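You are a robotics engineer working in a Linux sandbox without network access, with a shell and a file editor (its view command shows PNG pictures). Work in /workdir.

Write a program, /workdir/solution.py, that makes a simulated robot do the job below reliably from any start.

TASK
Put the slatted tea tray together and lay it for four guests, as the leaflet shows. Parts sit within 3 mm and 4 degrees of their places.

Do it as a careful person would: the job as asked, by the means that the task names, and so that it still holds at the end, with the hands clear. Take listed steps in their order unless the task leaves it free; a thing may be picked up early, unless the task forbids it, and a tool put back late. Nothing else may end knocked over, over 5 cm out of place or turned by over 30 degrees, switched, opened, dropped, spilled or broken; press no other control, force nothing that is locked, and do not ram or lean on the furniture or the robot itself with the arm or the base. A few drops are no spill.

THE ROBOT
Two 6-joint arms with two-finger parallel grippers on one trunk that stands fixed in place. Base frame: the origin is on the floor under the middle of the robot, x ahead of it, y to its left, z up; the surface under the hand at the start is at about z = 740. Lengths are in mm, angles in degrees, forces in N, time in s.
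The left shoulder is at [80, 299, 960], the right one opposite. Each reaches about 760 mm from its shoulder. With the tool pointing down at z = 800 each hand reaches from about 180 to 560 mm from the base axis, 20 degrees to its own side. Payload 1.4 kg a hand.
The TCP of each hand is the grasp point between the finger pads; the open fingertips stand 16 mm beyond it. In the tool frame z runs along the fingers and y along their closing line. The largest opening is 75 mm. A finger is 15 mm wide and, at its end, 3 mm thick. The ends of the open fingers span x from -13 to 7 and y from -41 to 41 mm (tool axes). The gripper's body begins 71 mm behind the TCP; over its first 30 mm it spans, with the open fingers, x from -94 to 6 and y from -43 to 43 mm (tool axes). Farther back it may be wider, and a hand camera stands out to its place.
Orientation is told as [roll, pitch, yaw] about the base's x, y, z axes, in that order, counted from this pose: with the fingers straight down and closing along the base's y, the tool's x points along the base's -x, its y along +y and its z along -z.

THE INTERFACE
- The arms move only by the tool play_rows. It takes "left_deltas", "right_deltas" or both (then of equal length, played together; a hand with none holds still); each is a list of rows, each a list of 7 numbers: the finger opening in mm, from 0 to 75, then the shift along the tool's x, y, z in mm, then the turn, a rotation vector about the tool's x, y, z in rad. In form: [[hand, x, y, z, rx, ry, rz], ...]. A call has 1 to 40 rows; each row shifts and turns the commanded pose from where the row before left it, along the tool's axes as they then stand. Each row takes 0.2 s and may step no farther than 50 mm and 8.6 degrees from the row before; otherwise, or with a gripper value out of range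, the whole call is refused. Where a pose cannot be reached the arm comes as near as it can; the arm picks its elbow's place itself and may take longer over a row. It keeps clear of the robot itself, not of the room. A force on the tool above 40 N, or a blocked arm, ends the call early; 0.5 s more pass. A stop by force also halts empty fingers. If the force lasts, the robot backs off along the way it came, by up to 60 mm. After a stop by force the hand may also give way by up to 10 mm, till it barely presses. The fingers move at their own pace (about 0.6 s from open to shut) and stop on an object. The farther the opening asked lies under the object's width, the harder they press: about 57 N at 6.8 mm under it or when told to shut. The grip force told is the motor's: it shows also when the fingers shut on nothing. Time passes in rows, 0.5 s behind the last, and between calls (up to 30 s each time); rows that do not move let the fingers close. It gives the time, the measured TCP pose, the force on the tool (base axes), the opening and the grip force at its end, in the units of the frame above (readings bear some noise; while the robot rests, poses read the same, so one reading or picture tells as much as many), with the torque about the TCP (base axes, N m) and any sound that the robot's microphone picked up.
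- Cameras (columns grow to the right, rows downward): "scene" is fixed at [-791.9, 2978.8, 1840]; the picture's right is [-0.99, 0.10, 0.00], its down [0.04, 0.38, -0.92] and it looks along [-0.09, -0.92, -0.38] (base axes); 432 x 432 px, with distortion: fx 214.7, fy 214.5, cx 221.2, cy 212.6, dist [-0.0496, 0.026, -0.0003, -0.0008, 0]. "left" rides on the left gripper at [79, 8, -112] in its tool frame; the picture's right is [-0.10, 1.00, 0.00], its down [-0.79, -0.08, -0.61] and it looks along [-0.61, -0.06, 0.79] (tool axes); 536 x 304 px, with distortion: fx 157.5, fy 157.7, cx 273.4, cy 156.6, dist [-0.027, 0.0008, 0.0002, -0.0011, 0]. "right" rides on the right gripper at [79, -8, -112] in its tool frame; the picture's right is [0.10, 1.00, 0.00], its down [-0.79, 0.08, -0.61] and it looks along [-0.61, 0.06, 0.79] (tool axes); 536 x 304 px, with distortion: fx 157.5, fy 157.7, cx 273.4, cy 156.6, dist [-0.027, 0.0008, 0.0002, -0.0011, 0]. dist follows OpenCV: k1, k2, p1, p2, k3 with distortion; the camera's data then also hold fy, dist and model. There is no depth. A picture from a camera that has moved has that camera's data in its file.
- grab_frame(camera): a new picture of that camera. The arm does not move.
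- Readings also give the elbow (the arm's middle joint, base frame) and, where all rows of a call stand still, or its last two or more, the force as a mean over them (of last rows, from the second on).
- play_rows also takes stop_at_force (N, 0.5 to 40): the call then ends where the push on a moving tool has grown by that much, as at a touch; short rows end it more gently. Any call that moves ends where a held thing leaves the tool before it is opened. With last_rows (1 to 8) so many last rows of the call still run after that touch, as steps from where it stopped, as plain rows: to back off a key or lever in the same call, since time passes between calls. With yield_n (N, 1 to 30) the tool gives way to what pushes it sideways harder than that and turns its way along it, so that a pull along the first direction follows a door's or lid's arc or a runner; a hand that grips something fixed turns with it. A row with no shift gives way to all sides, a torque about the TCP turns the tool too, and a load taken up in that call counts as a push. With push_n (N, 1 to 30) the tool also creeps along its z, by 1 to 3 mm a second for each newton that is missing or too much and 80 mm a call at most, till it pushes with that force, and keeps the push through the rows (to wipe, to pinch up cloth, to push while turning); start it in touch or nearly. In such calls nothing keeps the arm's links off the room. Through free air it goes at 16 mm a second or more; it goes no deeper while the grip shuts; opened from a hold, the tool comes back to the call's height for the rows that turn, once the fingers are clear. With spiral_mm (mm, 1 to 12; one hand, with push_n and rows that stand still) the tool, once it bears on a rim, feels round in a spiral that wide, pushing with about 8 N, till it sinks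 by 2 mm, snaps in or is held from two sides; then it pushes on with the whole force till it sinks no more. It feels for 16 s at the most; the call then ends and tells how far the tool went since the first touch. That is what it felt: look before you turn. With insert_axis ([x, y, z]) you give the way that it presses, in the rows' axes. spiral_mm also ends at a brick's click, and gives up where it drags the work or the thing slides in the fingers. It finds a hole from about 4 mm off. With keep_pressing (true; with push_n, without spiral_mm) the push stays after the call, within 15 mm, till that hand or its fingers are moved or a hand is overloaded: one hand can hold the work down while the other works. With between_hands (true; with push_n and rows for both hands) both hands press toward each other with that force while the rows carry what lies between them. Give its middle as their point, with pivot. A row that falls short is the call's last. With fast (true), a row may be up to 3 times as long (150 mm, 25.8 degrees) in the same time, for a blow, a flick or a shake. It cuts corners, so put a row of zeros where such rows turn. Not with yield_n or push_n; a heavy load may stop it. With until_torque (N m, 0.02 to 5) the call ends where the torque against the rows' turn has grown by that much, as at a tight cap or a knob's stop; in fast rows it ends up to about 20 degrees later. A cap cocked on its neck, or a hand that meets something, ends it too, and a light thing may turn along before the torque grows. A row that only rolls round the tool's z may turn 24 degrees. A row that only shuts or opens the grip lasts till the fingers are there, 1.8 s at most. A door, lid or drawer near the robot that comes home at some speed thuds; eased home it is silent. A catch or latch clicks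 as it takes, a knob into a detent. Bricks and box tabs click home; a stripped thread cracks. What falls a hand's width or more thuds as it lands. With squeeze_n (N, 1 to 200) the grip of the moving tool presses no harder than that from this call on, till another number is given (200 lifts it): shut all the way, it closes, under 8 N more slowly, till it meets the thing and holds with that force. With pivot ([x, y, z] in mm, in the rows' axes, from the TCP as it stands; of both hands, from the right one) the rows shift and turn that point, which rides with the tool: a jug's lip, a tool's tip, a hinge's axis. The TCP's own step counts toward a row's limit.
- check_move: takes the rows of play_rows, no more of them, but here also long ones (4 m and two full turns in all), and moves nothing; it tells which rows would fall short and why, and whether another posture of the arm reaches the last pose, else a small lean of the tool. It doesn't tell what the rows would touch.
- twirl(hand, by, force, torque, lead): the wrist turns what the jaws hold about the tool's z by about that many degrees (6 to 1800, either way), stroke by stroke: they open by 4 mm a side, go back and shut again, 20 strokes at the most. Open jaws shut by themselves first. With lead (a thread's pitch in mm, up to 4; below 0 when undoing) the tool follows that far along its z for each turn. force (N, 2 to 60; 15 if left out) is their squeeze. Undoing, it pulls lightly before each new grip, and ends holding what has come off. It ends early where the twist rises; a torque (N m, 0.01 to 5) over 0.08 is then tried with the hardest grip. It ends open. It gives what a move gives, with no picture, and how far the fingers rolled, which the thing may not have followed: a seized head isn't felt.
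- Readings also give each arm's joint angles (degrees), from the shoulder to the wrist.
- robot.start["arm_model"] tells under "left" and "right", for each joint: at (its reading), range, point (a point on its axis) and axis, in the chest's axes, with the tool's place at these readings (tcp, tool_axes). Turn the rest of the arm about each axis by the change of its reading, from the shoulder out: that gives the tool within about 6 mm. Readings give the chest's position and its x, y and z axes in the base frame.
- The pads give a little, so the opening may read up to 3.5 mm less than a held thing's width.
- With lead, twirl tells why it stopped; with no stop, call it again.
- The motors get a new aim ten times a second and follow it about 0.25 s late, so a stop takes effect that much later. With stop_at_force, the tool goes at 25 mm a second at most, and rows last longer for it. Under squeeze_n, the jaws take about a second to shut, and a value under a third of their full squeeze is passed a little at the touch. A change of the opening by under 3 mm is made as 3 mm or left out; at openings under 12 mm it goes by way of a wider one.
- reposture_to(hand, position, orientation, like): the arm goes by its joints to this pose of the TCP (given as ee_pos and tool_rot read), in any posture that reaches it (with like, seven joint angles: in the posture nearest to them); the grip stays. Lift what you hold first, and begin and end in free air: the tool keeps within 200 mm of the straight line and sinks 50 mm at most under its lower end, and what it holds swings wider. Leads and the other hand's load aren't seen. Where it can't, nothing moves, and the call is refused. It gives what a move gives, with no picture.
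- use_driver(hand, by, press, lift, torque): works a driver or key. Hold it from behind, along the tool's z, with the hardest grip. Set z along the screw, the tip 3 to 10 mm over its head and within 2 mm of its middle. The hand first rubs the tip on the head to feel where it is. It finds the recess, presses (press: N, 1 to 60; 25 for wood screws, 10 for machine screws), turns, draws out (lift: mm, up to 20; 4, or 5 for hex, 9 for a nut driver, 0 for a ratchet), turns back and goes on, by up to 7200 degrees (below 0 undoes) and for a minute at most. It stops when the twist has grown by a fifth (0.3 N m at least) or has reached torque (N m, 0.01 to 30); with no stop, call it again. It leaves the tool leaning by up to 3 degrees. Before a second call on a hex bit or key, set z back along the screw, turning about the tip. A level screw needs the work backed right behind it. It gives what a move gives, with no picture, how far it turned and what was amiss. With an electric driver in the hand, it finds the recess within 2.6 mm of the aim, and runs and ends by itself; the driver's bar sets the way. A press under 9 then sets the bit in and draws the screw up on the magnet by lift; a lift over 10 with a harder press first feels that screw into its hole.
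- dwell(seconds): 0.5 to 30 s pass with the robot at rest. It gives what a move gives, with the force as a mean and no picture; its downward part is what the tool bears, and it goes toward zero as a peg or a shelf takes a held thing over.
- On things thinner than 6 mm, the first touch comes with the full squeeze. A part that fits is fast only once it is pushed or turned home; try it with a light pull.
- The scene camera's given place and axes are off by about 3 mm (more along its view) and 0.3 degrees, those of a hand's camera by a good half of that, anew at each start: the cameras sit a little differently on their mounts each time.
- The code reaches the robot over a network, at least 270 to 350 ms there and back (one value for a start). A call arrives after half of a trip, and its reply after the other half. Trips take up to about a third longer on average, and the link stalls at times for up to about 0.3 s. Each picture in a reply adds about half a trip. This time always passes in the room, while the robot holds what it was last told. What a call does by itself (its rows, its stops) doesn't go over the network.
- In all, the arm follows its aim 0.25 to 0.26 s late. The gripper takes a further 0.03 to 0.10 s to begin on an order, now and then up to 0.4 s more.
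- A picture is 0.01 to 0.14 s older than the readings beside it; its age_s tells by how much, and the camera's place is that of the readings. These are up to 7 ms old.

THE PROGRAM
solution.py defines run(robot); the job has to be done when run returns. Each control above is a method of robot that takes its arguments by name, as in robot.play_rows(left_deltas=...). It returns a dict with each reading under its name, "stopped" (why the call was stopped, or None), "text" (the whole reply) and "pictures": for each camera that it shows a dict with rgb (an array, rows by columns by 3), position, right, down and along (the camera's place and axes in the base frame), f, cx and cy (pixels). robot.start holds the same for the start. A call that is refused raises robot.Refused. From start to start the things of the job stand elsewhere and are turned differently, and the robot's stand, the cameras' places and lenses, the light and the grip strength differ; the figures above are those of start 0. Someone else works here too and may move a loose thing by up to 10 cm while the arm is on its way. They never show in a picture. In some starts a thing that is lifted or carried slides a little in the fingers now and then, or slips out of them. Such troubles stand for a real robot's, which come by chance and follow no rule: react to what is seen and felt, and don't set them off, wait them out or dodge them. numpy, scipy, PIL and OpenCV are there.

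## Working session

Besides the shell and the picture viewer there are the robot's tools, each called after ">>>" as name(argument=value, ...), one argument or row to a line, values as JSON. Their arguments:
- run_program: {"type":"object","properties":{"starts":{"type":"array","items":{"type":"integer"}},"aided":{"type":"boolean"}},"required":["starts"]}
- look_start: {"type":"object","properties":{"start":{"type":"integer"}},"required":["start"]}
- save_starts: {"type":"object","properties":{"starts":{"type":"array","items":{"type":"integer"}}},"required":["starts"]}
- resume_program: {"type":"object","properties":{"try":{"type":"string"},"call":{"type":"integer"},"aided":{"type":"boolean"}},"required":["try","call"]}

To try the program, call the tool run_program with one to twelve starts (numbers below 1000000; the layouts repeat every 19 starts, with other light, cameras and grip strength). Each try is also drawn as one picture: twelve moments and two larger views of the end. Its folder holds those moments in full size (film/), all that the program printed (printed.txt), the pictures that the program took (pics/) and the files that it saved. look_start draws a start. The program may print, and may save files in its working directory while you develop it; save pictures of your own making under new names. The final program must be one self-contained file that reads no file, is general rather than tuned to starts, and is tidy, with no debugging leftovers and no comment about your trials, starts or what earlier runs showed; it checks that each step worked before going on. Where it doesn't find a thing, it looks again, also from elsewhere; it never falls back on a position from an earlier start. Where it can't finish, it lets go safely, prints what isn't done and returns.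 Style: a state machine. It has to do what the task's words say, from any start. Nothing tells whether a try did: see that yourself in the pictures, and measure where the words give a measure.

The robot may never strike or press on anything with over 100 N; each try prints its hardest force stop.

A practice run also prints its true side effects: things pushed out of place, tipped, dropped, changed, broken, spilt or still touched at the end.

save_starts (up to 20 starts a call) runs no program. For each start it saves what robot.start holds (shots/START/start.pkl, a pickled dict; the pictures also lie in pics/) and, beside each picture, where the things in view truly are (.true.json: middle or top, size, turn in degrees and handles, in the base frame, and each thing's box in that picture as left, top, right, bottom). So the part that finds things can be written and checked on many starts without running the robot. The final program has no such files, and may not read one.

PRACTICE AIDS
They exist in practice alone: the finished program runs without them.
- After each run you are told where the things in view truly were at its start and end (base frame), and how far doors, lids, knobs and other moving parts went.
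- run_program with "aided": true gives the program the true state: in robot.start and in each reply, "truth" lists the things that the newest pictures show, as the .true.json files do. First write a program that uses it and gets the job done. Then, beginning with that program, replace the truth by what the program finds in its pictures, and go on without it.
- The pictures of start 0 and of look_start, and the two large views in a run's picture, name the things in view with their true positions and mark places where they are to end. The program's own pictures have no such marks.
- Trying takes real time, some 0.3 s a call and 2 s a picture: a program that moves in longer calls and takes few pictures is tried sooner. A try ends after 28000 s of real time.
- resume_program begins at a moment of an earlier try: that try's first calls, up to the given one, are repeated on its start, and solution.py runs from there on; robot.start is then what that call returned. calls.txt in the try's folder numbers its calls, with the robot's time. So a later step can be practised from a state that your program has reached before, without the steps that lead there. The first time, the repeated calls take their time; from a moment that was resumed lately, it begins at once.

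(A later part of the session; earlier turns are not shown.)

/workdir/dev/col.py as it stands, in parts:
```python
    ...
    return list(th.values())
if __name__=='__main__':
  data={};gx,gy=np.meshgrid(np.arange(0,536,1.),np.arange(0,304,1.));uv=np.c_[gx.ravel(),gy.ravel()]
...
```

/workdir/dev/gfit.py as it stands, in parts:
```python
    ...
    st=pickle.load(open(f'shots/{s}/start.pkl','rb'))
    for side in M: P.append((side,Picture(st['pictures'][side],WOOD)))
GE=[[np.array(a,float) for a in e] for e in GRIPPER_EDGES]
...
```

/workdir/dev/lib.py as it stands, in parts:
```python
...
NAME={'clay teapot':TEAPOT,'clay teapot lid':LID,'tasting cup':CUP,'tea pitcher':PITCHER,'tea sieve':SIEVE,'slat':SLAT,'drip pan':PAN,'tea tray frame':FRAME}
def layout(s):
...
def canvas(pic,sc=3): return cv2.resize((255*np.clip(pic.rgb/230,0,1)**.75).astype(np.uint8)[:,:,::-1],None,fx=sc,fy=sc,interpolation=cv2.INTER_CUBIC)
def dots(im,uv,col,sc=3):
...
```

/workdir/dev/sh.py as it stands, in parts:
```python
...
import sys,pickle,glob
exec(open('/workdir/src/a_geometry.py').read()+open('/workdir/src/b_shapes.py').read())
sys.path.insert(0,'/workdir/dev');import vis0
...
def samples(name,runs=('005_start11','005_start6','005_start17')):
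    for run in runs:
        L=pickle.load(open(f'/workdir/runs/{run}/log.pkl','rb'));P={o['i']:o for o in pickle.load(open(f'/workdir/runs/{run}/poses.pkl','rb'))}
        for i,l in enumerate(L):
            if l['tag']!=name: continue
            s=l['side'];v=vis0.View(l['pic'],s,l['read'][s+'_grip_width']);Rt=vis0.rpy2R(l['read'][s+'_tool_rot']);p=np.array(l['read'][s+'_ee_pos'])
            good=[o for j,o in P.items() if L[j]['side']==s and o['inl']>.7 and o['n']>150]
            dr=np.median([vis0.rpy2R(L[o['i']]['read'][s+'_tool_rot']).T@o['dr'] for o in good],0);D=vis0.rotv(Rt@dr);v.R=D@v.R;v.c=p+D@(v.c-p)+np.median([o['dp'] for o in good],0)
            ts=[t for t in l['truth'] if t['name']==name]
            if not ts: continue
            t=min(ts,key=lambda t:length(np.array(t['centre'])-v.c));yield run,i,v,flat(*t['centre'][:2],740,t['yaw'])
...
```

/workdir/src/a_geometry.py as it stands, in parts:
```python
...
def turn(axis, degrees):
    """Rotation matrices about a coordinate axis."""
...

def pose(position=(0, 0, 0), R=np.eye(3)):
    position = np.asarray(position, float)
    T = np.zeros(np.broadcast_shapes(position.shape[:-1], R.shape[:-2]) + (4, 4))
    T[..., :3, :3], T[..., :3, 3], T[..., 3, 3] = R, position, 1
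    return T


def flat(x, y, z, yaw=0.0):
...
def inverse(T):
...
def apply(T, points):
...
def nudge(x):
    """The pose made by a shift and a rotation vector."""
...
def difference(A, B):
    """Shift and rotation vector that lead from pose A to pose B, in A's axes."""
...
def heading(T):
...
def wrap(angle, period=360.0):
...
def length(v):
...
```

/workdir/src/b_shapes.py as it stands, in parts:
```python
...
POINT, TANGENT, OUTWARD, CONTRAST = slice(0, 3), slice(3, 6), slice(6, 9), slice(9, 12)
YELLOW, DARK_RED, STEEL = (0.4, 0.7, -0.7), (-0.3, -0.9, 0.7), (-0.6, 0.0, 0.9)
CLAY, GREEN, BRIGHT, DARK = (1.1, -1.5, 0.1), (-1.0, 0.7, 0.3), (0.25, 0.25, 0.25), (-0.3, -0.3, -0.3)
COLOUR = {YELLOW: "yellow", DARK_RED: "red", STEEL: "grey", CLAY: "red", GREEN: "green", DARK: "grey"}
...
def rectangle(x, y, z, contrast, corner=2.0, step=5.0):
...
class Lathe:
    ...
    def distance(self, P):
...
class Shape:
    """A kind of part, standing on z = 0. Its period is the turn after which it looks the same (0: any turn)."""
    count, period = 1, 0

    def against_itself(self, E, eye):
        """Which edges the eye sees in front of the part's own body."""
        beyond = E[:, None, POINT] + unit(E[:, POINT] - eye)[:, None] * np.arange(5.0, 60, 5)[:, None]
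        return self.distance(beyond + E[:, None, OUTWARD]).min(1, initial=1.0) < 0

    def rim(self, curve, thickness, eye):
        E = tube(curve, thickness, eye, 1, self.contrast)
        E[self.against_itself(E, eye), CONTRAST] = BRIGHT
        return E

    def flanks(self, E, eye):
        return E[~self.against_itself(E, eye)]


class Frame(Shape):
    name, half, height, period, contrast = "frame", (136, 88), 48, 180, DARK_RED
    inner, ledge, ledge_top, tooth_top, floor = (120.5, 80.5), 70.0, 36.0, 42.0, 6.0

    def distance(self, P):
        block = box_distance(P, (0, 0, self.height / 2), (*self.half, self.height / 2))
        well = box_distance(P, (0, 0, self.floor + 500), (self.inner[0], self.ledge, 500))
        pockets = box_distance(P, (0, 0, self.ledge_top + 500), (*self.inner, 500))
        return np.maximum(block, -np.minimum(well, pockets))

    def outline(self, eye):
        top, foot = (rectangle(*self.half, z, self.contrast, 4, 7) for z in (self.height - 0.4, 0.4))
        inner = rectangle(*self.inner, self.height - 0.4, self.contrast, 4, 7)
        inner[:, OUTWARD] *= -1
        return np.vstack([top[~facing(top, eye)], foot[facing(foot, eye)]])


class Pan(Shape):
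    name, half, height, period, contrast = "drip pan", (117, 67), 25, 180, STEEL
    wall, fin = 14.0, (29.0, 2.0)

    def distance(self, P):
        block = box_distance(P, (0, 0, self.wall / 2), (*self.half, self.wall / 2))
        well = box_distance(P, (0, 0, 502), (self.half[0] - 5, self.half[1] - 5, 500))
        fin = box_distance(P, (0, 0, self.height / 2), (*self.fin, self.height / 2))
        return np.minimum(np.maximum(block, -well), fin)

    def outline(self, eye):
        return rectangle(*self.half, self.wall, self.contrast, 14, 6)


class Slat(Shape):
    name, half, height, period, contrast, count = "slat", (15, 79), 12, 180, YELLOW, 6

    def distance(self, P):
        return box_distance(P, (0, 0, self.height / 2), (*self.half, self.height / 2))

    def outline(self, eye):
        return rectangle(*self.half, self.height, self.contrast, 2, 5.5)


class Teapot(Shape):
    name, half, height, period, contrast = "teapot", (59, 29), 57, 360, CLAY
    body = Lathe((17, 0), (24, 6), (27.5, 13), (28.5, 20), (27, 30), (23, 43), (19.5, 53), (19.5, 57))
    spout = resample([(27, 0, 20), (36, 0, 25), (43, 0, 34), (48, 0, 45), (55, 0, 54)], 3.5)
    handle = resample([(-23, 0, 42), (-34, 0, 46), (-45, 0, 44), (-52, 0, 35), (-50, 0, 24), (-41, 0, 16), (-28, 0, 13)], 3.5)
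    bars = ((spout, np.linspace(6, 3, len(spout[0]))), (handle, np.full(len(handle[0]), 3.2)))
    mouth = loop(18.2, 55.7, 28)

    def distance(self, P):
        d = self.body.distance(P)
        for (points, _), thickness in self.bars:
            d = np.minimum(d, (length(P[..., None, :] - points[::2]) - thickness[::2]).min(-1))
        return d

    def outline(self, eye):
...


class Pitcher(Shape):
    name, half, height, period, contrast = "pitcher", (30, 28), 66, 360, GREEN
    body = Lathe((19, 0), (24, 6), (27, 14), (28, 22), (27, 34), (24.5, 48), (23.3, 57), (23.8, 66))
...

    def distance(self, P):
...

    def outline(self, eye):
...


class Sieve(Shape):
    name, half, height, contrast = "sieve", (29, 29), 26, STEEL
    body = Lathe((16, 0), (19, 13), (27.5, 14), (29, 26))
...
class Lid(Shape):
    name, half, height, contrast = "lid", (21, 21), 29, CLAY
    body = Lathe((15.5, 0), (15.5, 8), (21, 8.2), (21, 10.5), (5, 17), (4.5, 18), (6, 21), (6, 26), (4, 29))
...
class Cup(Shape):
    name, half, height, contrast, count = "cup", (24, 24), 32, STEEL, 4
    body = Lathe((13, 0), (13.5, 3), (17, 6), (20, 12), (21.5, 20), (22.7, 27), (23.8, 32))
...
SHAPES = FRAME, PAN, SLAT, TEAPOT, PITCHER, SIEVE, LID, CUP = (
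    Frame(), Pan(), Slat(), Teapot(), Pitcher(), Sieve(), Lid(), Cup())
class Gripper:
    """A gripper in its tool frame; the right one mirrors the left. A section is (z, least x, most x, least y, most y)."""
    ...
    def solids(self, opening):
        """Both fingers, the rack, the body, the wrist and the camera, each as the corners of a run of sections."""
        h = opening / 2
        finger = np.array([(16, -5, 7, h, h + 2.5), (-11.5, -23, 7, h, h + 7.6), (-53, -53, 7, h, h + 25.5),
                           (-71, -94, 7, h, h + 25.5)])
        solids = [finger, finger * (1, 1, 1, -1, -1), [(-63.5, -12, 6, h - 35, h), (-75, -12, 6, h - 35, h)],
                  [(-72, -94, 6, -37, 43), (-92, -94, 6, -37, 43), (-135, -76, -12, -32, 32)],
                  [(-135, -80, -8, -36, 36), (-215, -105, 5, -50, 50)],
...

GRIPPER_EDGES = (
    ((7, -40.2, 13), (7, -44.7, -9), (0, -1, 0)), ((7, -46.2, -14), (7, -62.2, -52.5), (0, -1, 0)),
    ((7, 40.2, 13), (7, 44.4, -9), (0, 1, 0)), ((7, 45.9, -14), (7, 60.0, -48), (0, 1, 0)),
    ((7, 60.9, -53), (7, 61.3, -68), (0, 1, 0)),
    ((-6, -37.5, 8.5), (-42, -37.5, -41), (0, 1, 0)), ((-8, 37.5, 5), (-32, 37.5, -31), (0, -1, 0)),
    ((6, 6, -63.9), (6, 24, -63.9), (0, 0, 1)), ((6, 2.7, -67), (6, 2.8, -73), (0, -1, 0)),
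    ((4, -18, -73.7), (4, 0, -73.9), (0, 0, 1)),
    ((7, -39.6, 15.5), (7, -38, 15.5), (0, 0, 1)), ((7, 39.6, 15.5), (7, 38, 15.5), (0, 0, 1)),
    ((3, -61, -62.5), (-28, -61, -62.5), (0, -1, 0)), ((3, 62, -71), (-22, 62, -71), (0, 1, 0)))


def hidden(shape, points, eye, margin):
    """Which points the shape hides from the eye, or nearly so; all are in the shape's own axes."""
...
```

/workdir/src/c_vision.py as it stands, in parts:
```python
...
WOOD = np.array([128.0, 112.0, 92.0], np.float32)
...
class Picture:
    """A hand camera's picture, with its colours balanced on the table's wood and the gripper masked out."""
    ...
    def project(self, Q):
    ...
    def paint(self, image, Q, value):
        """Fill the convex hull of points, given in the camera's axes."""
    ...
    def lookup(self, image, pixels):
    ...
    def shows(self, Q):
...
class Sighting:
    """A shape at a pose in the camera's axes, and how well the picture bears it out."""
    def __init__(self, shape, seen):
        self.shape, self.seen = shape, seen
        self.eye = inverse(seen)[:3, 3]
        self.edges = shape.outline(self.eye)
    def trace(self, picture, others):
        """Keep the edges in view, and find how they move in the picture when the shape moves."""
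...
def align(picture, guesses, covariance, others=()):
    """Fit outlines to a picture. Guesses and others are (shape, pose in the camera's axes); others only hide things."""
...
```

View /workdir/v/a.png

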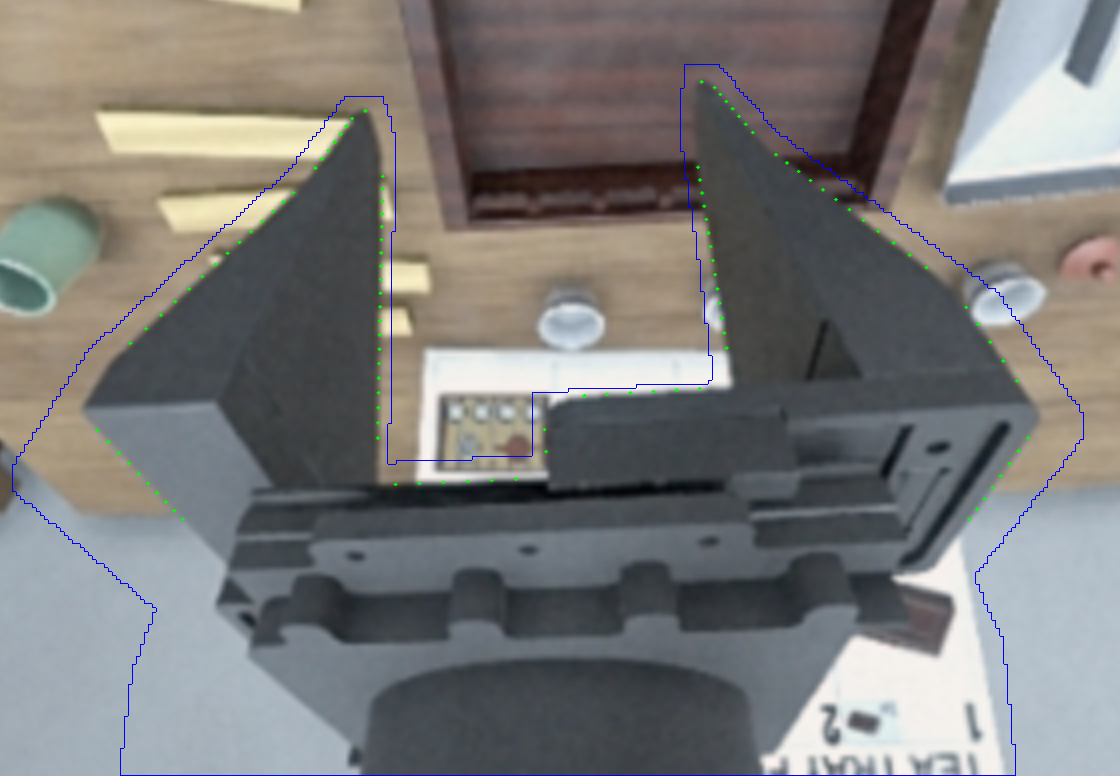

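```bash
cd /workdir && python3 - <<'E'
p='/workdir/src/b_shapes.py';s=open(p).read()
a=s.index('GRIPPER_EDGES = (');b=s.index('def hidden(')
s=s[:a]+'''GRIPPER_EDGES = (
    ((6.2, -40.8, 14.8), (6.2, -44.7, -7.2), (0, -1, 0)), ((6.2, -46.0, -12.2), (6.2, -62.1, -50.7), (0, -1, 0)),
    ((6.2, 40.9, 14.8), (6.2, 44.8, -7.2), (0, 1, 0)), ((6.2, 46.1, -12.2), (6.2, 60.2, -46.2), (0, 1, 0)),
    ((6.2, -39.4, 16.3), (6.2, -37.8, 16.3), (0, 0, 1)), ((6.2, 39.8, 16.3), (6.2, 38.2, 16.3), (0, 0, 1)),
    ((-6.8, -36.5, 10.3), (-42.8, -37.1, -39.2), (0, 1, 0)), ((-8.8, 36.9, 6.8), (-32.8, 37.5, -29.2), (0, -1, 0)),
    ((2.2, -63.6, -60.7), (-28.8, -63.4, -60.7), (0, -1, 0)), ((2.2, 62.2, -69.2), (-22.8, 62.1, -69.2), (0, 1, 0)),
    ((6.2, 61.4, -51.2), (6.2, 61.4, -66.2), (0, 1, 0)), ((5.2, 2.3, -65.2), (5.2, 2.6, -71.2), (0, -1, 0)),
    ((5.2, 6.2, -62.2), (5.2, 24.2, -62.1), (0, 0, 1)), ((3.2, -17.8, -71.9), (3.2, 0.2, -71.9), (0, 0, 1)))


'''+s[b:]
s=s.replace("[(-63.5, -12, 6, h - 35, h), (-75, -12, 6, h - 35, h)]","[(-62, -12, 5, h - 35, h), (-75, -12, 5, h - 35, h)]").replace("(-72, -94, 6, -37, 43), (-92, -94, 6, -37, 43)","(-71, -94, 4, -37, 43), (-92, -94, 4, -37, 43)").replace("(16, -5, 7, h, h + 2.5), (-11.5, -23, 7, h, h + 7.6), (-53, -53, 7, h, h + 25.5),\n                           (-71, -94, 7, h, h + 25.5)","(16, -5, 6.5, h, h + 3), (-10, -23, 6.5, h, h + 7.7), (-51, -53, 6.5, h, h + 25),\n                           (-70, -94, 6.5, h, h + 25)")
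open(p,'w').write(s)
E
cat > src/d_arm.py <<'E'

# -------------------------------------------------------------------------------------------------------------- arms

UPPER_ARM, FOREARM, WRIST, ELBOW_BEND = 264.0, 252.24, 74.2, 13.72
TOOL, DOWN = np.array([44.0, 0.0, 166.1]), np.diag([-1.0, 1.0, -1.0])
LOWEST, HIGHEST = np.array([-148, -88, 2, -88, 2, -118.0]), np.array([173, 118, 175, 88, 178, 118.0])
WIDE_OPEN = 75.0

# Spread of an arm's errors: joint offsets, sag, slack in the gears, the tool's offset, and what wanders with the posture.
ARM_ERRORS = np.r_[[1.2] * 6, [0.4] * 3, [0.15] * 6, [5] * 3, [3] * 3, [1.5] * 3, [0.4] * 3]
OFFSET, WANDER = slice(15, 21), slice(21, 27)


class Trouble(Exception):
    """A step did not go as planned."""


def from_reading(position, angles):
    return pose(position, Rotation.from_euler("xyz", angles, degrees=True).as_matrix() @ DOWN)


class Hand:
    """One arm. Its pose is where the tool truly is, as far as the pictures have told."""

    def __init__(self, robot, side):
        self.robot, self.side, self.sign = robot, side, 1 if side == "left" else -1
        self.shoulder = np.array([60.0, 300.0 * self.sign, 960.0])
        self.gripper, self.wood = Gripper(self.sign), WOOD
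        self.errors, self.slack, self.travelled = np.zeros(len(ARM_ERRORS)), np.zeros(6), 0.0
        self.lag = np.array([[-0.2, -0.2, -0.6, -0.7, -0.4, -0.5], [0.4, 1.1, 0.45, 0.15, 0.4, 0.5]])
        self.read(robot.start)
        self.command, self.opening = None, WIDE_OPEN
        shot = robot.start["pictures"][side]
        axes = Rotation.from_matrix(np.c_[shot["right"], shot["down"], shot["along"]]).as_matrix()
        self.mount = inverse(self.forward(self.q)) @ pose(shot["position"], axes)
        self.mount_doubt = np.diag([2.0, 2.0, 2.0, 0.1, 0.1, 0.1]) ** 2

    # ---- kinematics

    def forward(self, q):
        q, s = np.moveaxis(np.asarray(q, float), -1, 0), self.sign
        a, b = np.radians(q[1]), np.radians(q[1] + q[2] - ELBOW_BEND)
        swing = turn(2, -s * q[0])
        pitch = swing @ turn(1, q[1] + q[2] + q[3] - 180)
        R = pitch @ turn(0, s * (q[4] - 90)) @ turn(2, s * q[5]) @ DOWN
        out, up = 20 + UPPER_ARM * np.sin(a) + FOREARM * np.sin(b), UPPER_ARM * np.cos(a) + FOREARM * np.cos(b)
        wrist = self.shoulder + swing[..., 0] * out[..., None] + UP * up[..., None] - WRIST * pitch[..., 2]
        return pose(wrist + R @ TOOL, R)

    def backward(self, T):
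        """Joint angles for a pose, and how far they stay from the arm's limits."""
        s, R = self.sign, T[..., :3, :3]
        W = T[..., :3, 3] - R @ TOOL - self.shoulder
        swing = np.degrees(np.arctan2(W[..., 1], W[..., 0]))
        M = turn(2, -swing) @ R @ DOWN
        pitch, roll = np.arctan2(M[..., 0, 2], M[..., 2, 2]), -np.arcsin(np.clip(M[..., 1, 2], -1, 1))
        out, up = length(W[..., :2]) + WRIST * np.sin(pitch) - 20, W[..., 2] + WRIST * np.cos(pitch)
        span = np.hypot(out, up)
        bend = np.arccos(np.clip((span ** 2 - UPPER_ARM ** 2 - FOREARM ** 2) / (2 * UPPER_ARM * FOREARM), -1, 1))
        lift = np.arctan2(out, up) - np.arctan2(FOREARM * np.sin(bend), UPPER_ARM + FOREARM * np.cos(bend))
        lift, bend, pitch, roll, spin = np.degrees([lift, bend, pitch, roll, np.arctan2(M[..., 1, 0], M[..., 1, 1])])
        q = np.stack([-s * swing, lift, bend + ELBOW_BEND, pitch + 180 - lift - bend - ELBOW_BEND, 90 + s * roll, s * spin], -1)
        limits = np.minimum(q - LOWEST, HIGHEST - q).min(-1)
        return q, np.minimum(np.minimum(UPPER_ARM + FOREARM - span, limits), (length(W[..., :2]) - 90) / 3)

    def joint_errors(self, q):
        """How the true joint angles differ from the read ones, per unit of each error."""
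        hand = -0.4 * np.sin(np.radians(q[..., 1] + q[..., 2] + q[..., 3] - 180))
        elbow = hand + np.sin(np.radians(q[..., 1] + q[..., 2] - ELBOW_BEND))
        load = np.stack([elbow + 1.5 * np.sin(np.radians(q[..., 1])) - 1.5, elbow - 1, hand], -1)
        table = np.zeros(q.shape + (15,))
        table[..., :6], table[..., 9:] = np.eye(6), np.diag(self.slack)
        table[..., [1, 2, 3], [6, 7, 8]] = load
        return table

    def offset(self):
        return nudge(self.errors[OFFSET] + self.errors[WANDER])

    def pose_at(self, q):
        return self.forward(q + self.joint_errors(q) @ self.errors[:15]) @ self.offset()

    def joints_for(self, T):
        """The readings at which the tool truly has this pose, and the margin to the arm's limits."""
        true, margin = self.backward(T @ inverse(self.offset()))
        q = true - self.joint_errors(true) @ self.errors[:15]
        q = true - self.joint_errors(q) @ self.errors[:15]
        return q, np.minimum(margin, self.backward(self.forward(q))[1] - 180 * (q[..., 2] < ELBOW_BEND))

    @property
    def pose(self):
        return self.pose_at(self.q)

    @property
    def camera(self):
        return self.pose @ self.mount

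    def sensitivity(self):
        """How the tool moves, in its own axes, per unit of each error."""
        here = self.pose
        joints = np.array([difference(here, T) for T in self.pose_at(self.q + 0.01 * np.eye(6))]).T * 100
        return np.hstack([joints @ self.joint_errors(self.q), np.eye(6), np.eye(6)])

    # ---- motion

    def read(self, reply):
        self.q = self.backward(from_reading(reply[self.side + "_ee_pos"], reply[self.side + "_tool_rot"]))[0]
        self.width, self.force = reply[self.side + "_grip_width"], np.array(reply[self.side + "_force"])

    def passed(self, waypoints):
        """Follow the slack in the gears along the joint angles that the arm went through."""
        for step in np.diff(waypoints, axis=0):
            self.slack = np.clip(self.slack + step / 0.15, -1, 1)
            self.travelled += length(step)

    def anchor(self):
        """Make the commanded pose known again by sending the arm to the pose that it reads."""
        T, before = self.forward(self.q), self.q
        angles = Rotation.from_matrix(T[:3, :3] @ DOWN).as_euler("xyz", degrees=True)
        reply = self.robot.reposture_to(hand=self.side, position=T[:3, 3].tolist(), orientation=angles.tolist(),
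                                        like=np.insert(self.q, 2, 0).tolist())
        self.command = before
        self.read(reply)
        self.passed([before, self.q])

    def play(self, commands, **options):
        """Play joint commands as rows; a stop loses the commanded pose."""
        poses = self.forward([self.command, *commands])
        rows = [[float(self.opening), *d[:3], *np.radians(d[3:])] for d in map(difference, poses, poses[1:])]
        for first in range(0, len(rows), 40):
            try:
                reply = self.robot.play_rows(**{self.side + "_deltas": np.array(rows[first:first + 40]).tolist()}, **options)
            except self.robot.Refused as refusal:
                raise Trouble(f"a move was refused: {refusal}")
            self.read(reply)
            if reply["stopped"]:
                self.command = self.q
                raise Trouble(f"the {self.side} arm was stopped: {reply['stopped']}")
            self.command = commands[min(first + 40, len(rows)) - 1]

    def follow(self, waypoints, speed=150.0, learn=True):
        """Go through joint readings, leading each joint by what it lags behind in its direction of travel."""
        way = np.vstack([self.q, waypoints])
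        poses = self.forward(way)
        steps = np.array([difference(a, b) for a, b in zip(poses, poses[1:])])
        time = np.r_[0, np.cumsum(np.maximum(length(steps[:, :3]) / speed, length(steps[:, 3:]) / min(speed / 4, 27)) + 1e-6)]
        ticks = np.linspace(0, time[-1], int(time[-1] / 0.2) + 2)
        way = np.stack([np.interp(ticks, time, joint) for joint in way.T], -1)
        commands, direction, mark, lag = [], np.zeros(6), way[0], self.q - self.command
        for q in way[1:]:
            moving = np.abs(q - mark) > 0.03
            direction, mark = np.where(moving, np.sign(q - mark), direction), np.where(moving, q, mark)
            lag = np.where(direction > 0, self.lag[0], np.where(direction < 0, self.lag[1], lag))
            commands.append(q - lag)
        self.play(commands + commands[-1:])
        self.passed([*way[:-1], self.q])
        if learn:
            joints, row = np.flatnonzero(direction), (direction[direction != 0] < 0).astype(int)
            change = (self.q - self.command)[joints] - self.lag[row, joints]
            far = np.abs(way - way[0]).max(0)[joints] > 3
            stuck = np.abs(self.q - way[0])[joints] < 0.02
            self.lag[row, joints] += change - 0.08 * stuck * direction[joints]
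            self.lag[1 - row, joints] += change * far
            middle, half = self.lag.mean(0), np.clip((self.lag[1] - self.lag[0]) / 2, 0.1, 1.3)
            self.lag = np.array([middle - half, middle + half])

    def settle(self, T, within=0.5):
        """Creep onto a pose by the readings."""
        for _ in range(5):
            miss = difference(self.pose, T)
            if length(miss[:3]) < within and length(miss[3:]) < within * 0.8:
                return
            self.follow(self.joints_for(T)[0], 60)

    def fingers(self, opening, **options):
        self.opening = opening
        self.play([self.command] * 3, **options)

    def picture(self, shot=None):
        """Take a picture; while the fingers are wide open, their outline tells where the camera sits."""
        picture = Picture(shot or self.robot.grab_frame(camera=self.side)["pictures"][self.side], self.wood)
        self.wood = picture.wood
        if self.width > WIDE_OPEN - 0.7 and self.mount_doubt[0, 0] > 0.015:
            guess = inverse(self.mount)
            sighting, = align(picture, [(self.gripper, guess)], self.mount_doubt + np.diag([1, 1, 1, 0, 0, 0]))
            if sighting.agreement > 0.6:
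                doubt = np.linalg.inv(sighting.information) + np.diag([0.2, 0.2, 0.2, 0.1, 0.1, 0.1]) ** 2
                gain = self.mount_doubt @ np.linalg.inv(self.mount_doubt + doubt)
                self.mount = inverse(guess @ nudge(gain @ difference(guess, sighting.fitted)))
                self.mount_doubt -= gain @ self.mount_doubt
        picture.mask([apply(inverse(self.mount), solid) for solid in self.gripper.solids(self.width)[:4]])
        return picture

E
cat > src/e_world.py <<'E'

# ------------------------------------------------------------------------------------------------------------- world

SEATED = np.array([0, 0, 0.2, 0.15, 0.15, 0])
LOOSE = np.array([6, 6, 2.5, 4, 4, 6.0])
MAP_CORNER, MAP_SIZE, CELL = np.array([0.0, -1100.0]), np.array([1100, 2200]), 10


def carry_over(T):
    """Turns a small motion of a frame into that of a frame which sits at T in it."""
    back = T[:3, :3].T
    return np.block([[back, -np.radians(back @ np.cross(np.eye(3), T[:3, 3]))], [np.zeros((3, 3)), back]])


class Part:
    """A part lies on the table (no parent), sits on another part, or is in a hand."""

    def __init__(self, shape, slot):
        self.shape, self.slot = shape, slot
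        self.parent, self.local = None, None
        self.hits = self.misses = 0
        self.in_view = False

    @property
    def pose(self):
        return self.local if self.parent is None else self.parent.pose @ self.local

    @property
    def lost(self):
        return self.local is None or self.misses > 0


class World:
    """A Kalman filter over the arms' errors and the parts' poses, and a map of where the table is bare."""

    def __init__(self, hands):
        n = len(ARM_ERRORS)
        self.hands = hands
        for i, hand in enumerate(hands):
            hand.slot, hand.parent = slice(n * i, n * i + n), None
        shapes = [shape for shape in SHAPES for _ in range(shape.count)]
        self.parts = [Part(shape, slice(2 * n + 6 * i, 2 * n + 6 * i + 6)) for i, shape in enumerate(shapes)]
        self.covariance = np.diag(np.r_[ARM_ERRORS, ARM_ERRORS, np.zeros(6 * len(shapes))] ** 2)
        self.frame = self.parts[0]
        cells = (np.moveaxis(np.indices(MAP_SIZE // CELL), 0, -1) + 0.5) * CELL + MAP_CORNER
        self.cells = np.dstack([cells, np.full(cells.shape[:2], TABLE)])
        self.bare, self.white = np.zeros((2, *cells.shape[:2]), int)

    def of(self, shape):
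        return [part for part in self.parts if part.shape is shape]

    def known(self):
        return [part for part in self.parts if part.local is not None]

    # ---- the filter

    def motion(self, thing):
        """How a part or a hand moves, in its own axes, per unit of the filter's state."""
        J = np.zeros((6, len(self.covariance)))
        if isinstance(thing, Hand):
            J[:, thing.slot] = thing.sensitivity()
        elif thing is not None:
            J = carry_over(thing.local) @ self.motion(thing.parent)
            J[:, thing.slot] += np.eye(6)
        return J

    def relative_motion(self, parts, hand):
        back, own = inverse(hand.pose), self.motion(hand)
        return np.vstack([self.motion(part) - carry_over(back @ part.pose) @ own for part in parts])

    def blur(self, part, spread):
        self.covariance[part.slot, part.slot] += np.diag(np.broadcast_to(spread, 6) ** 2.0)

    def forget(self, part, axes, spread):
        rows = np.arange(part.slot.start, part.slot.stop)[axes]
        self.covariance[rows, :] = self.covariance[:, rows] = 0
        self.covariance[rows, rows] = np.square(spread)

    def attach(self, part, parent):
        """Let a part move with another parent from now on."""
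        local = part.pose if parent is None else inverse(parent.pose) @ part.pose
        change = np.eye(len(self.covariance))
        change[part.slot] = self.motion(part) - carry_over(local) @ self.motion(parent)
        self.covariance = change @ self.covariance @ change.T
        part.parent, part.local = parent, local

    def seat(self, part, height):
        """Take it that a part stands upright at this height over its parent."""
        part.local = flat(*part.local[:2, 3], height, heading(part.local))
        self.forget(part, [2, 3, 4], SEATED[2:5])

    def age(self, hand):
        """An arm's wandering error fades and renews itself as the arm moves."""
        if hand.travelled:
            kept, rows = np.exp(-0.03 - hand.travelled / 40), np.arange(hand.slot.start, hand.slot.stop)[WANDER]
            self.covariance[rows, :] *= kept
            self.covariance[:, rows] *= kept
            self.covariance[rows, rows] += (1 - kept ** 2) * ARM_ERRORS[WANDER] ** 2
            hand.errors[WANDER] *= kept
            hand.travelled = 0.0

    def absorb(self, hand, pairs):
        """Update the filter by sightings of parts."""
        parts, n = [part for part, _ in pairs], 6 * len(pairs)
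        information, pull = np.zeros((n, n)), np.zeros(n)
        for i, (part, s) in enumerate(pairs):
            ray, own = np.r_[s.eye, 0, 0, 0], slice(6 * i, 6 * i + 6)
            bias = np.diag(np.r_[[length(s.eye) / 900] * 3, [min(1.0, 20 / max(part.shape.half))] * 3] ** 2)
            damping = np.linalg.inv(np.eye(6) + s.information @ (bias + np.outer(ray, ray) * part.shape.scale_doubt ** 2))
            information[own, own], pull[own] = damping @ s.information, damping @ s.pull
        x = np.zeros(len(self.covariance))
        for _ in range(3):
            A, back = self.relative_motion(parts, hand), inverse(hand.camera)
            miss = np.concatenate([difference(s.seen, back @ part.pose) for part, s in pairs])
            gain = self.covariance @ A.T @ np.linalg.inv(np.eye(n) + information @ A @ self.covariance @ A.T)
            step = gain @ (pull + information @ (A @ x - miss)) - x
            x += step
            for other in self.hands:
                other.errors += step[other.slot]
            for part in self.known():
                part.local = part.local @ nudge(step[part.slot])
        self.covariance -= gain @ information @ A @ self.covariance
        self.covariance = (self.covariance + self.covariance.T) / 2

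    # ---- looking

    def look(self, hand, shot=None):
        """Take a picture, follow the known parts in it, and search it for the lost ones."""
        picture = hand.picture(shot)
        self.age(hand)
        for part in self.known():
            part.in_view = False
            self.blur(part, (0.3, 0.3, 0.3, 0.5, 0.5, 0.5) if part.parent is hand else (0.04, 0.04, 0, 0, 0, 0.03))
        self.track(hand, picture)
        for shapes in ((SLAT, PAN, FRAME), (TEAPOT, PITCHER, SIEVE, CUP, LID)):
            self.search(hand, picture, shapes)
        self.map_table(hand, picture)
        return picture

    def scene(self, hand, but=()):
        back = inverse(hand.camera)
        return [(part.shape, back @ part.pose) for part in self.known() if part not in but and not part.lost]

    def fit(self, hand, picture, parts, extra=0.0):
        A, back = self.relative_motion(parts, hand), inverse(hand.camera)
        covariance = A @ self.covariance @ A.T + np.diag(np.resize(SEATED * 2 + 0.25 + extra, len(A)) ** 2)
        return align(picture, [(part.shape, back @ part.pose) for part in parts], covariance, self.scene(hand, parts))

    def track(self, hand, picture):
        back = inverse(hand.camera)
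        middles = {part: (back @ part.pose)[:3, 3] for part in self.known()}
        parts = [part for part, at in middles.items() if length(at) < 330 + 5 * max(part.shape.half) and length(at) < 750
                 and at[2] > 0.3 * length(at) - max(part.shape.half)]
        if not parts:
            return
        pairs = list(zip(parts, self.fit(hand, picture, parts)))
        good = [(part, s) for part, s in pairs if s.good and (not part.lost or s.share > 0.3)]
        if good:
            self.absorb(hand, good)
        for part, s in pairs:
            if (part, s) not in good and s.amount > 10 and s.share > 0.25:
                s, = self.fit(hand, picture, [part], LOOSE)
                if s.good and s.support > 0.5 and s.agreement > 0.7:
                    self.blur(part, LOOSE)
                    self.absorb(hand, [(part, s)])
                    good.append((part, s))
                elif s.share > 0.4 and s.amount > 14 and part.parent is not hand:
                    part.misses += 1
        for part, s in good:
            part.hits, part.misses, part.in_view, part.sighting = part.hits + 1, 0, True, s

    def expected(self, hand, picture):
        """For each colour, the pixels that the parts which are not lost account for."""
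        masks = {colour: np.zeros_like(picture.blind) for colour in picture.colours}
        for shape, seen in self.scene(hand):
            if shape is FRAME:
                solid = np.vstack([rectangle(*FRAME.half, z, DARK, 0, 20)[:, POINT] for z in (0, FRAME.height)])
            else:
                solid = np.vstack([shape.skin[::7], shape.skin[::7] * (1, 1, 0)])
            for colour, mask in masks.items():
                if colour in (COLOUR[shape.contrast], "wood") or shape is SLAT:
                    picture.paint(mask, apply(seen, solid), int(shape is not SLAT or colour in ("yellow", "wood")))
        return {colour: cv2.dilate(mask, np.ones((7, 7), np.uint8)) > 0 for colour, mask in masks.items()}

    def guesses(self, hand, picture, shape, patches):
        """Poses at which a shape might make the patches of its colour."""
        camera = hand.camera
        _, labels, stats, _ = cv2.connectedComponentsWithStats(patches)
        for label in np.flatnonzero(stats[1:, cv2.CC_STAT_AREA] > 25) + 1:
            patch = (labels == label).astype(np.uint8)
            rays = picture.rays(cv2.findContours(patch, cv2.RETR_EXTERNAL, cv2.CHAIN_APPROX_NONE)[0][0][:, 0]) @ camera[:3, :3].T
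            if rays[:, 2].max() > -0.2:
                continue
            for level in self.levels(shape, camera[:3, 3], rays.mean(0)):
                ground = camera[:3, 3] + rays * (level + shape.waist - camera[2, 3]) / rays[:, 2:]
                (x, y), sides, angle = cv2.minAreaRect(ground[:, :2].astype(np.float32))
                short, long = np.array(sorted(sides)) / 2 / sorted(shape.half)
                if not (0.45 < long < 2.6 and 0.5 < short < 2.0) or length(np.array([x, y]) - camera[:2, 3]) > 620:
                    continue
                if shape.period == 180:
                    yaws = [angle + 90 * ((sides[0] > sides[1]) != (shape.half[0] > shape.half[1]))]
                else:
                    yaws = np.arange(0, 360, 30) if shape.period else [0.0]
                    depth = cv2.distanceTransform(np.pad(patch, 1), cv2.DIST_L2, 5)[1:-1, 1:-1]
                    ray = camera[:3, :3] @ picture.rays(np.argwhere(depth > 0.8 * depth.max()).mean(0)[None, ::-1])[0]
                    x, y, _ = camera[:3, 3] + ray * (level + shape.waist - camera[2, 3]) / ray[2]
                yield [flat(x, y, level, yaw) for yaw in yaws]

    def levels(self, shape, eye, ray):
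        """The heights at which a part seen along this ray may stand."""
        if shape is not FRAME and self.frame.local is not None:
            spot = apply(inverse(self.frame.pose), (eye + ray * (TABLE + FRAME.height + shape.waist - eye[2]) / ray[2])[None])[0]
            if (np.abs(spot[:2]) < np.array(FRAME.half) + 10).all():
                return TABLE, TABLE + FRAME.floor + 1, TABLE + FRAME.ledge_top, TABLE + FRAME.height
        return TABLE,

    def search(self, hand, picture, shapes):
        shapes = [shape for shape in shapes if any(part.lost and part.parent is not hand for part in self.of(shape))]
        if not shapes:
            return
        expected, back, others, found = self.expected(hand, picture), inverse(hand.camera), self.scene(hand), []
        own = self.motion(hand)
        for shape in shapes:
            colour = COLOUR[shape.contrast]
            patches = (picture.colours[colour] & ~expected[colour] & (picture.blind == 0)).astype(np.uint8)
            patches = cv2.morphologyEx(cv2.morphologyEx(patches, cv2.MORPH_CLOSE, np.ones((2, 2))), cv2.MORPH_OPEN, np.ones((3, 3)))
            for guesses in self.guesses(hand, picture, shape, patches):
                A = carry_over(inverse(hand.pose) @ guesses[0]) @ own
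                doubt = np.sqrt(np.diag(A @ self.covariance @ A.T)).clip(0, 15)
                spread = np.diag(np.r_[9, 9, doubt[2] + 0.5, doubt[3:5] + 0.3, 4 if shape.period == 180 else 12] ** 2)
                tries = [align(picture, [(shape, back @ guess)], spread, others)[0] for guess in guesses]
                s = max(tries, key=lambda s: s.agreement * s.amount ** 0.1)
                if s.good and s.share > 0.55 and s.agreement > 0.72 and s.inside > 0.55 and s.outside < 0.35:
                    found.append((s, guesses[0][2, 3]))
        pairs = []
        for s, level in sorted(found, key=lambda f: -f[0].agreement):
            at = hand.camera @ s.fitted
            gaps = {part: length(part.pose[:2, 3] - at[:2, 3]) for part in self.known()}
            free = [part for part in self.of(s.shape) if part.lost and part.parent is not hand]
            if not free or any(gap < 25 and not part.lost and part.shape.period != 180 or gap < 20 and not part.lost
                               and part.shape is s.shape for part, gap in gaps.items()):
                continue
            part = min(free, key=lambda p: gaps.get(p, 150))
            part.parent, part.local = None, flat(*at[:2, 3], level, heading(at))
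            self.forget(part, np.arange(6), SEATED + (60, 60, 0, 0, 0, 15) if level == TABLE else LOOSE * (10, 10, 2, 1, 1, 2))
            part.hits, part.misses, part.in_view, part.sighting = 1, 0, True, s
            pairs.append((part, s))
        if pairs:
            self.absorb(hand, pairs)

    def map_table(self, hand, picture):
        """Count, for each cell of the table, how often it showed bare wood or something white and unknown."""
        if sum(part.in_view for part in self.known()) < 3:
            return
        Q = apply(inverse(hand.camera), self.cells.reshape(-1, 3))
        pixels = picture.project(Q)
        clear = picture.shows(Q) & (length(Q) < min(800, 3.3 * (hand.camera[2, 3] - TABLE)))
        clear &= ~picture.lookup(self.expected(hand, picture)["wood"], pixels)
        wood = cv2.erode(cv2.medianBlur(picture.colours["wood"].astype(np.uint8), 5), np.ones((3, 3))) > 0
        self.bare += (clear & picture.lookup(wood, pixels)).reshape(self.bare.shape)
        self.white += (clear & picture.lookup(picture.colours["grey"] & (picture.light > 1.2), pixels)).reshape(self.bare.shape)

E
python3 - <<'E'
p='/workdir/src/b_shapes.py';s=open(p).read()
s=s.replace('''    """A kind of part, standing on z = 0. Its period is the turn after which it looks the same (0: any turn)."""
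    count, period = 1, 0
''','''    """A kind of part, standing on z = 0. Its period is the turn after which it looks the same (0: any turn), its waist
    the height of the middle of what one sees of it, and its skin a grid of points on its upper side."""
    count, period, scale_doubt = 1, 0, 0.007

    def __init__(self):
        x, y = (np.linspace(-h, h, int(h / 0.75) + 1) for h in self.half)
        skin = np.stack(np.meshgrid(x, y, self.height + 1.0), -1).reshape(-1, 3)
        falling = np.arange(len(skin))
        while len(falling):
            gap = self.distance(skin[falling])
            falling = falling[(gap > 0.3) & (skin[falling, 2] > 0)]
            skin[falling, 2] -= np.maximum(0.25, 0.8 * self.distance(skin[falling]))
        self.skin = skin[skin[:, 2] > 0]
''')
for n,w in [('"frame", (136, 88), 48, 180, DARK_RED',24),('"drip pan", (117, 67), 25, 180, STEEL',12),('"slat", (15, 79), 12, 180, YELLOW, 6',11),('"teapot", (59, 29), 57, 360, CLAY',27),('"pitcher", (30, 28), 66, 360, GREEN',36),('"sieve", (29, 29), 26, STEEL',25),('"lid", (21, 21), 29, CLAY',11),('"cup", (24, 24), 32, STEEL, 4',23)]:
    i=s.index(n);j=s.rfind('name, half, height',0,i);head=s[j:i];a,b=n.split('), ');h,rest=b.split(', ',1)
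    s=s[:j]+head.replace('height,','height, waist,')+f'{a}), {h}, {w}, {rest}'+s[i+len(n):]
open(p,'w').write(s)
p='/workdir/src/c_vision.py';s=open(p).read()
s=s.replace("        self.shape, self.seen = shape, seen\n","        self.shape, self.seen, self.fitted = shape, seen, seen\n")
open(p,'w').write(s)
E
cat > dev/replay.py <<'E'
# run the world model over an exploration log
from lib import *
class Fake:
    def __init__(s,st): s.start=st
def report(W,truth):
    E=[];pairs=[]
    for p in W.known():
        ts=[t for t in truth if NAME.get(t['name']) is p.shape]
        if not ts: continue
        t=min(ts,key=lambda t:length(np.array(t['centre'][:2])-p.pose[:2,3]));pairs.append((p,t))
    A=np.array([p.pose[:2,3] for p,t in pairs]);B=np.array([t['centre'][:2] for p,t in pairs]);a,b=A-A.mean(0),B-B.mean(0);th=np.degrees(np.arctan2((a[:,0]*b[:,1]-a[:,1]*b[:,0]).sum(),(a*b).sum()));r=a@turn(2,th)[:2,:2].T-b
    return f'gauge {(A.mean(0)-B.mean(0)).round(0)} {th:.1f} '+' '.join(f"{p.shape.name[:3]}{'!' if p.lost else ''}:{length(e):.1f}"+(f"/{wrap(heading(p.pose)+th-t['yaw'],p.shape.period):.0f}" if p.shape.period else '') for (p,t),e in zip(pairs,r))
def draw(W,pic,hand):
    im=canvas(pic)
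    for p in W.known():
        s=Sighting(p.shape,inverse(hand.camera)@p.pose);s.trace(pic,[(a,inverse(b)) for a,b in W.scene(hand,[p])]);dots(im,s.pixels,(0,255,0) if p.in_view else (0,0,255) if p.lost else (255,128,0))
    return np.ascontiguousarray(im[::-1,::-1])
if __name__=='__main__':
    run=sys.argv[1];s=int(run.split('start')[1]);L=pickle.load(open(f'runs/{run}/log.pkl','rb'));st=pickle.load(open(f'shots/{s%19}/start.pkl','rb'));H={k:Hand(Fake(st),k) for k in('left','right')};W=World(list(H.values()));show=[int(a) for a in sys.argv[3:]];ims=[]
    for i,l in enumerate(L[:int(sys.argv[2])]):
        h=H[l['side']];q=h.q;h.read(l['read']);h.passed([q,h.q]);t0=time.time();pic=W.look(h,l['pic']);truth=layout(s)
        if i in show: ims.append(draw(W,pic,h))
        print(i,l['side'][0],l['tag'][:6],f'{time.time()-t0:.1f}s',len(W.known()),sum(p.in_view for p in W.parts),[p.shape.name for p in W.known() if p.lost],h.errors[WANDER].round(1),report(W,truth) if i<4 or i%12==0 else '')
    print(report(W,truth));print(H['left'].errors,H['right'].errors,sep='\n')
    if ims: cv2.imwrite('v/a.png',np.vstack(ims))
E
python3 dev/replay.py 005_start17 70 0 3
```

```text
0 l home 0.5s 8 8 [] [-0.  -0.   0.3 -0.   0.  -0. ] gauge [ -1. -15.] 1.1 dri:2.5/-4 sla:38.4/-4 sla:32.4/-4 sla:31.2/-1 sla:18.3/1 lid:15.3 cup:18.5 cup:27.1
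1 r home 0.7s 10 5 [] [ 0.1 -0.   0.   0.  -0.  -0. ] gauge [-10.  -4.] 0.1 dri:6.3/-1 sla:3.0/0 sla:3.2/0 sla:2.6/-0 sla:3.8/0 pit:6.4/2 sie:8.2 lid:16.9 cup:8.4 cup:2.5
2 l rand 0.8s 13 6 [] [ 0.4 -0.4 -0.7 -0.  -0.1 -0.1] gauge [-12.   0.] -0.6 dri:5.3/-1 sla:1.6/0 sla:2.4/1 sla:1.9/-0 sla:3.1/0 tea:7.3/-2 pit:5.5/2 sie:7.7 lid:9.9 cup:4.9 cup:1.3 cup:4.5 cup:2.0
3 l rand 0.2s 14 11 [] [ 0.4 -0.7 -0.2 -0.1  0.   0. ] gauge [-11.   0.] -0.7 fra:2.8/-0 dri:5.2/-0 sla:1.3/0 sla:3.3/0 sla:2.4/-0 sla:3.6/0 tea:7.3/-2 pit:5.8/1 sie:8.2 lid:10.1 cup:4.8 cup:1.6 cup:3.7 cup:1.0
4 l rand 0.2s 15 9 [] [-0.5  0.7 -1.9  0.3  0.1 -0.1] 
5 l rand 0.1s 16 10 [] [-0.5 -0.3 -2.  -0.1  0.   0. ] 
6 l rand 0.1s 16 7 [] [-0.9  0.3  0.1  0.3  0.2  0.1] 
7 l rand 0.1s 16 6 [] [-0.5  1.7  0.3  0.4  0.   0.3] 
8 l rand 0.1s 16 9 [] [-0.5  1.  -1.9 -0.4 -0.1 -0.1] 
9 l rand 0.1s 16 7 [] [ 1.4 -1.5 -1.5 -0.2  0.3 -0.1] 
10 l rand 0.1s 16 7 [] [0.2 0.9 1.3 0.3 0.  0.3] 
11 l rand 0.1s 16 9 [] [-0.8 -0.8  0.2 -0.1  0.  -0.1] 
12 l rand 0.1s 16 6 [] [ 1.3 -1.3 -0.3 -0.1 -0.  -0.2] gauge [-6.  0.] -0.7 fra:19.1/-2 dri:4.6/-0 sla:1.4/0 sla:2.2/0 sla:1.9/-0 sla:2.6/0 sla:4.3/0 sla:2.2/-0 tea:8.3/-1 pit:3.0/2 sie:2.7 lid:11.5 cup:6.0 cup:1.1 cup:4.3 cup:2.3
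13 l rand 0.1s 16 9 [] [-0.4 -0.8 -2.1 -0.4 -0.3 -0. ] 
14 l clay t 0.1s 16 1 [] [ 0.4 -0.2 -0.7 -0.   0.1 -0. ] 
15 l clay t 0.1s 16 2 [] [ 0.5 -0.3 -0.8 -0.   0.2 -0.1] 
16 l clay t 0.0s 16 2 [] [ 0.3 -0.3 -0.3  0.   0.1 -0. ] 
17 l clay t 0.0s 16 1 [] [ 0.8 -0.3 -0.   0.   0.3 -0.1] 
18 l clay t 0.0s 16 2 [] [ 0.3  0.4  0.7 -0.1  0.  -0.2] 
19 l clay t 0.0s 16 2 [] [ 0.6  0.5  0.5  0.  -0.1 -0.1] 
20 l clay t 0.0s 16 2 [] [-0.5 -0.1  1.4 -0.1 -0.1  0. ] 
21 l clay t 0.0s 16 2 [] [ 0.9 -0.5 -0.1 -0.3  0.2 -0. ] 
22 l clay t 0.0s 16 3 [] [ 1.5 -0.2  0.8  0.4  0.3 -0.5] 
23 l clay t 0.0s 16 2 [] [ 1.   0.3  0.3 -0.1  0.3 -0.1] 
24 l clay t 0.0s 16 2 [] [ 1.6  0.7  1.1  0.2 -0.1 -0.2] gauge [-5.  1.] -0.5 fra:10.0/2 dri:4.7/-0 sla:1.3/1 sla:1.0/1 sla:0.8/-0 sla:1.7/0 sla:4.1/0 sla:2.3/-0 tea:1.9/-1 pit:2.5/2 sie:2.9 lid:2.1 cup:6.9 cup:1.6 cup:5.4 cup:3.3
25 l clay t 0.1s 16 3 [] [ 0.9  0.2  0.8  0.3 -0.4  0.8] 
26 l clay t 0.1s 16 4 [] [-0.3 -0.2  1.4 -0.6 -0.1  0.4] 
27 l clay t 0.1s 16 4 [] [ 0.7 -1.5  0.6 -0.  -0.   0.6] 
28 l tastin 0.1s 16 8 [] [ 0.3 -0.5  0.9  0.1 -0.4  0.1] 
29 l tastin 0.1s 16 7 [] [-0.3 -1.   0.5  0.3 -0.3  0.1] 
30 l tastin 0.1s 16 7 [] [-0.6 -1.   2.6  0.4 -0.1 -0.3] 
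31 l tastin 0.1s 16 4 [] [-1.  -0.7  1.5  0.5 -0.1  0.1] 
32 l tastin 0.1s 16 4 [] [-0.  -0.5  2.4  0.3  0.3 -0.1] 
33 l tastin 0.1s 16 4 [] [-0.8 -0.7  1.5  0.4 -0.   0.1] 
34 l tastin 0.1s 16 6 [] [-0.  -1.2 -0.   0.2 -0.4  0.3] 
35 l tastin 0.1s 16 9 ['frame'] [-1.9 -0.3 -0.5 -0.2 -0.1  0.1] 
36 l tastin 0.1s 16 8 [] [-1.5  0.6  0.5 -0.2 -0.1  0.3] gauge [-5.  0.] -0.4 fra:5.7/-0 dri:3.6/-0 sla:1.9/0 sla:2.5/0 sla:2.2/-0 sla:2.8/0 sla:4.5/0 sla:2.5/-0 tea:2.4/-1 pit:3.4/2 sie:3.7 lid:1.4 cup:4.5 cup:1.2 cup:3.9 cup:1.9
37 l tastin 0.1s 16 10 [] [-1.5 -1.   1.  -0.  -0.2 -0.1] 
38 r rand 0.1s 16 9 [] [-0.1  0.6  0.   0.3  0.3 -0.1] 
39 r rand 0.1s 16 9 [] [0.4 0.3 0.7 0.4 0.3 0. ] 
40 r rand 0.1s 16 8 [] [ 0.8  1.   0.1  0.3 -0.2  0. ] 
41 r rand 0.1s 16 7 [] [-0.8 -0.4  0.7 -0.2  0.3  0. ] 
42 r rand 0.1s 16 7 [] [1.2 0.  0.4 0.1 0.2 0.1] 
43 r rand 0.1s 16 9 [] [ 1.5 -1.1 -0.5 -0.1 -0.1 -0.1] 
44 r rand 0.1s 16 9 [] [ 0.8 -0.9 -0.4 -0.1 -0.   0. ] 
45 r rand 0.1s 16 8 [] [-0.2 -0.9 -1.8 -0.2  0.  -0.3] 
46 r rand 0.1s 16 7 [] [-0.1 -0.8 -1.1 -0.2  0.2  0.1] 
47 r rand 0.1s 16 8 [] [ 0.8  0.1  0.1  0.1  0.1 -0.1] 
48 r rand 0.1s 16 8 [] [ 0.9  0.7 -0.3  0.1 -0.2 -0.2] gauge [-5.  3.] -0.8 fra:7.7/0 dri:4.4/3 sla:1.0/0 sla:1.6/0 sla:1.2/-0 sla:1.5/0 sla:3.1/0 sla:1.2/-0 tea:2.4/-1 pit:2.1/-1 sie:2.6 lid:1.3 cup:4.7 cup:0.7 cup:4.2 cup:2.2
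49 r rand 0.1s 16 8 [] [ 1.1 -0.3  0.1  0.2 -0.1 -0.1] 
50 r tea pi 0.1s 16 7 [] [ 0.1 -0.6 -1.7 -0.1 -0.4  0.1] 
51 r tea pi 0.1s 16 5 [] [ 0.3 -1.1 -1.5 -0.3 -0.5  0.1] 
52 r tea pi 0.1s 16 6 [] [-1.3 -1.2 -2.  -0.1 -0.5 -0. ] 
53 r tea pi 0.1s 16 6 [] [-0.3  0.7  1.4 -0.1 -0.1  0.1] 
54 r tea pi 0.1s 16 6 [] [ 0.6  0.9  0.3  0.8 -0.2  0.1] 
55 r tea pi 0.1s 16 6 [] [-0.6  0.6  1.  -0.1 -0.   0. ] 
56 r tea pi 0.1s 16 6 [] [-0.2  0.1 -1.  -0.3 -0.4  0. ] 
57 r tea pi 0.1s 16 3 [] [-0.9 -0.2 -0.  -0.8 -0.  -0.1] 
58 r tea pi 0.1s 16 3 [] [-0.8 -0.3 -0.3 -0.4  0.3  0.3] 
59 r tea pi 0.1s 16 3 [] [-0.6 -0.6 -0.7 -0.5 -0.2  0. ] 
60 r tea si 0.1s 16 6 [] [ 0.3  0.3 -0.7  0.2 -0.2  0.2] gauge [-4.  4.] -1.0 fra:5.4/0 dri:5.0/3 sla:1.1/0 sla:1.6/0 sla:1.3/-0 sla:1.5/0 sla:3.6/-0 sla:1.5/-0 tea:2.4/-1 pit:2.7/-0 sie:2.8 lid:1.4 cup:4.5 cup:0.8 cup:4.0 cup:2.1
61 r tea si 0.1s 16 4 [] [ 0.1 -0.3 -1.2  0.3 -0.1  0.2] 
62 r tea si 0.1s 16 8 [] [-0.3 -0.5 -0.1  0.3 -0.1 -0.1] 
63 r tea si 0.1s 16 4 [] [ 0.3 -1.   0.3  0.4 -0.3  0.1] 
64 r tea si 0.1s 16 6 [] [ 1.  -0.1  0.3  0.3  0.3  0.2] 
65 r tea si 0.1s 16 4 [] [ 0.5 -0.6  0.3  0.4 -0.1  0.1] 
66 r tea si 0.1s 16 4 [] [-0.3 -0.4 -0.6  0.2 -0.1  0.2] 
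67 r tea si 0.1s 16 7 [] [-0.3 -0.2 -0.1 -0.2 -0.2  0.1] 
68 r tea si 0.1s 16 4 [] [-0.5  0.1  0.4 -0.2 -0.1  0.3] 
69 r tea si 0.1s 16 8 [] [ 0.1 -0.5 -0.4  0.1 -0.1  0.1] 
gauge [-4.  4.] -1.0 fra:4.9/0 dri:4.5/3 sla:1.1/0 sla:1.6/1 sla:1.3/-0 sla:1.5/0 sla:3.4/-0 sla:1.7/-0 tea:2.3/-1 pit:2.6/-0 sie:2.5 lid:1.3 cup:4.5 cup:0.8 cup:4.0 cup:2.1
[-0.84 -0.47  1.44 -0.46  0.46  0.99  0.5   0.59  0.53 -0.15 -0.04  0.    0.01 -0.08 -0.   -2.31 -3.33  0.25  0.12 -0.2  -4.58 -1.14 -0.63  0.48  0.13 -0.02 -0.04]
[ 1.    0.19  0.27 -1.98  0.18  0.02  0.33  0.55  0.27 -0.12  0.03  0.02 -0.01 -0.06 -0.03 -1.47  0.26 -2.1  -0.11 -0.23 -0.19  0.07 -0.5  -0.4   0.13 -0.13  0.1 ]
```

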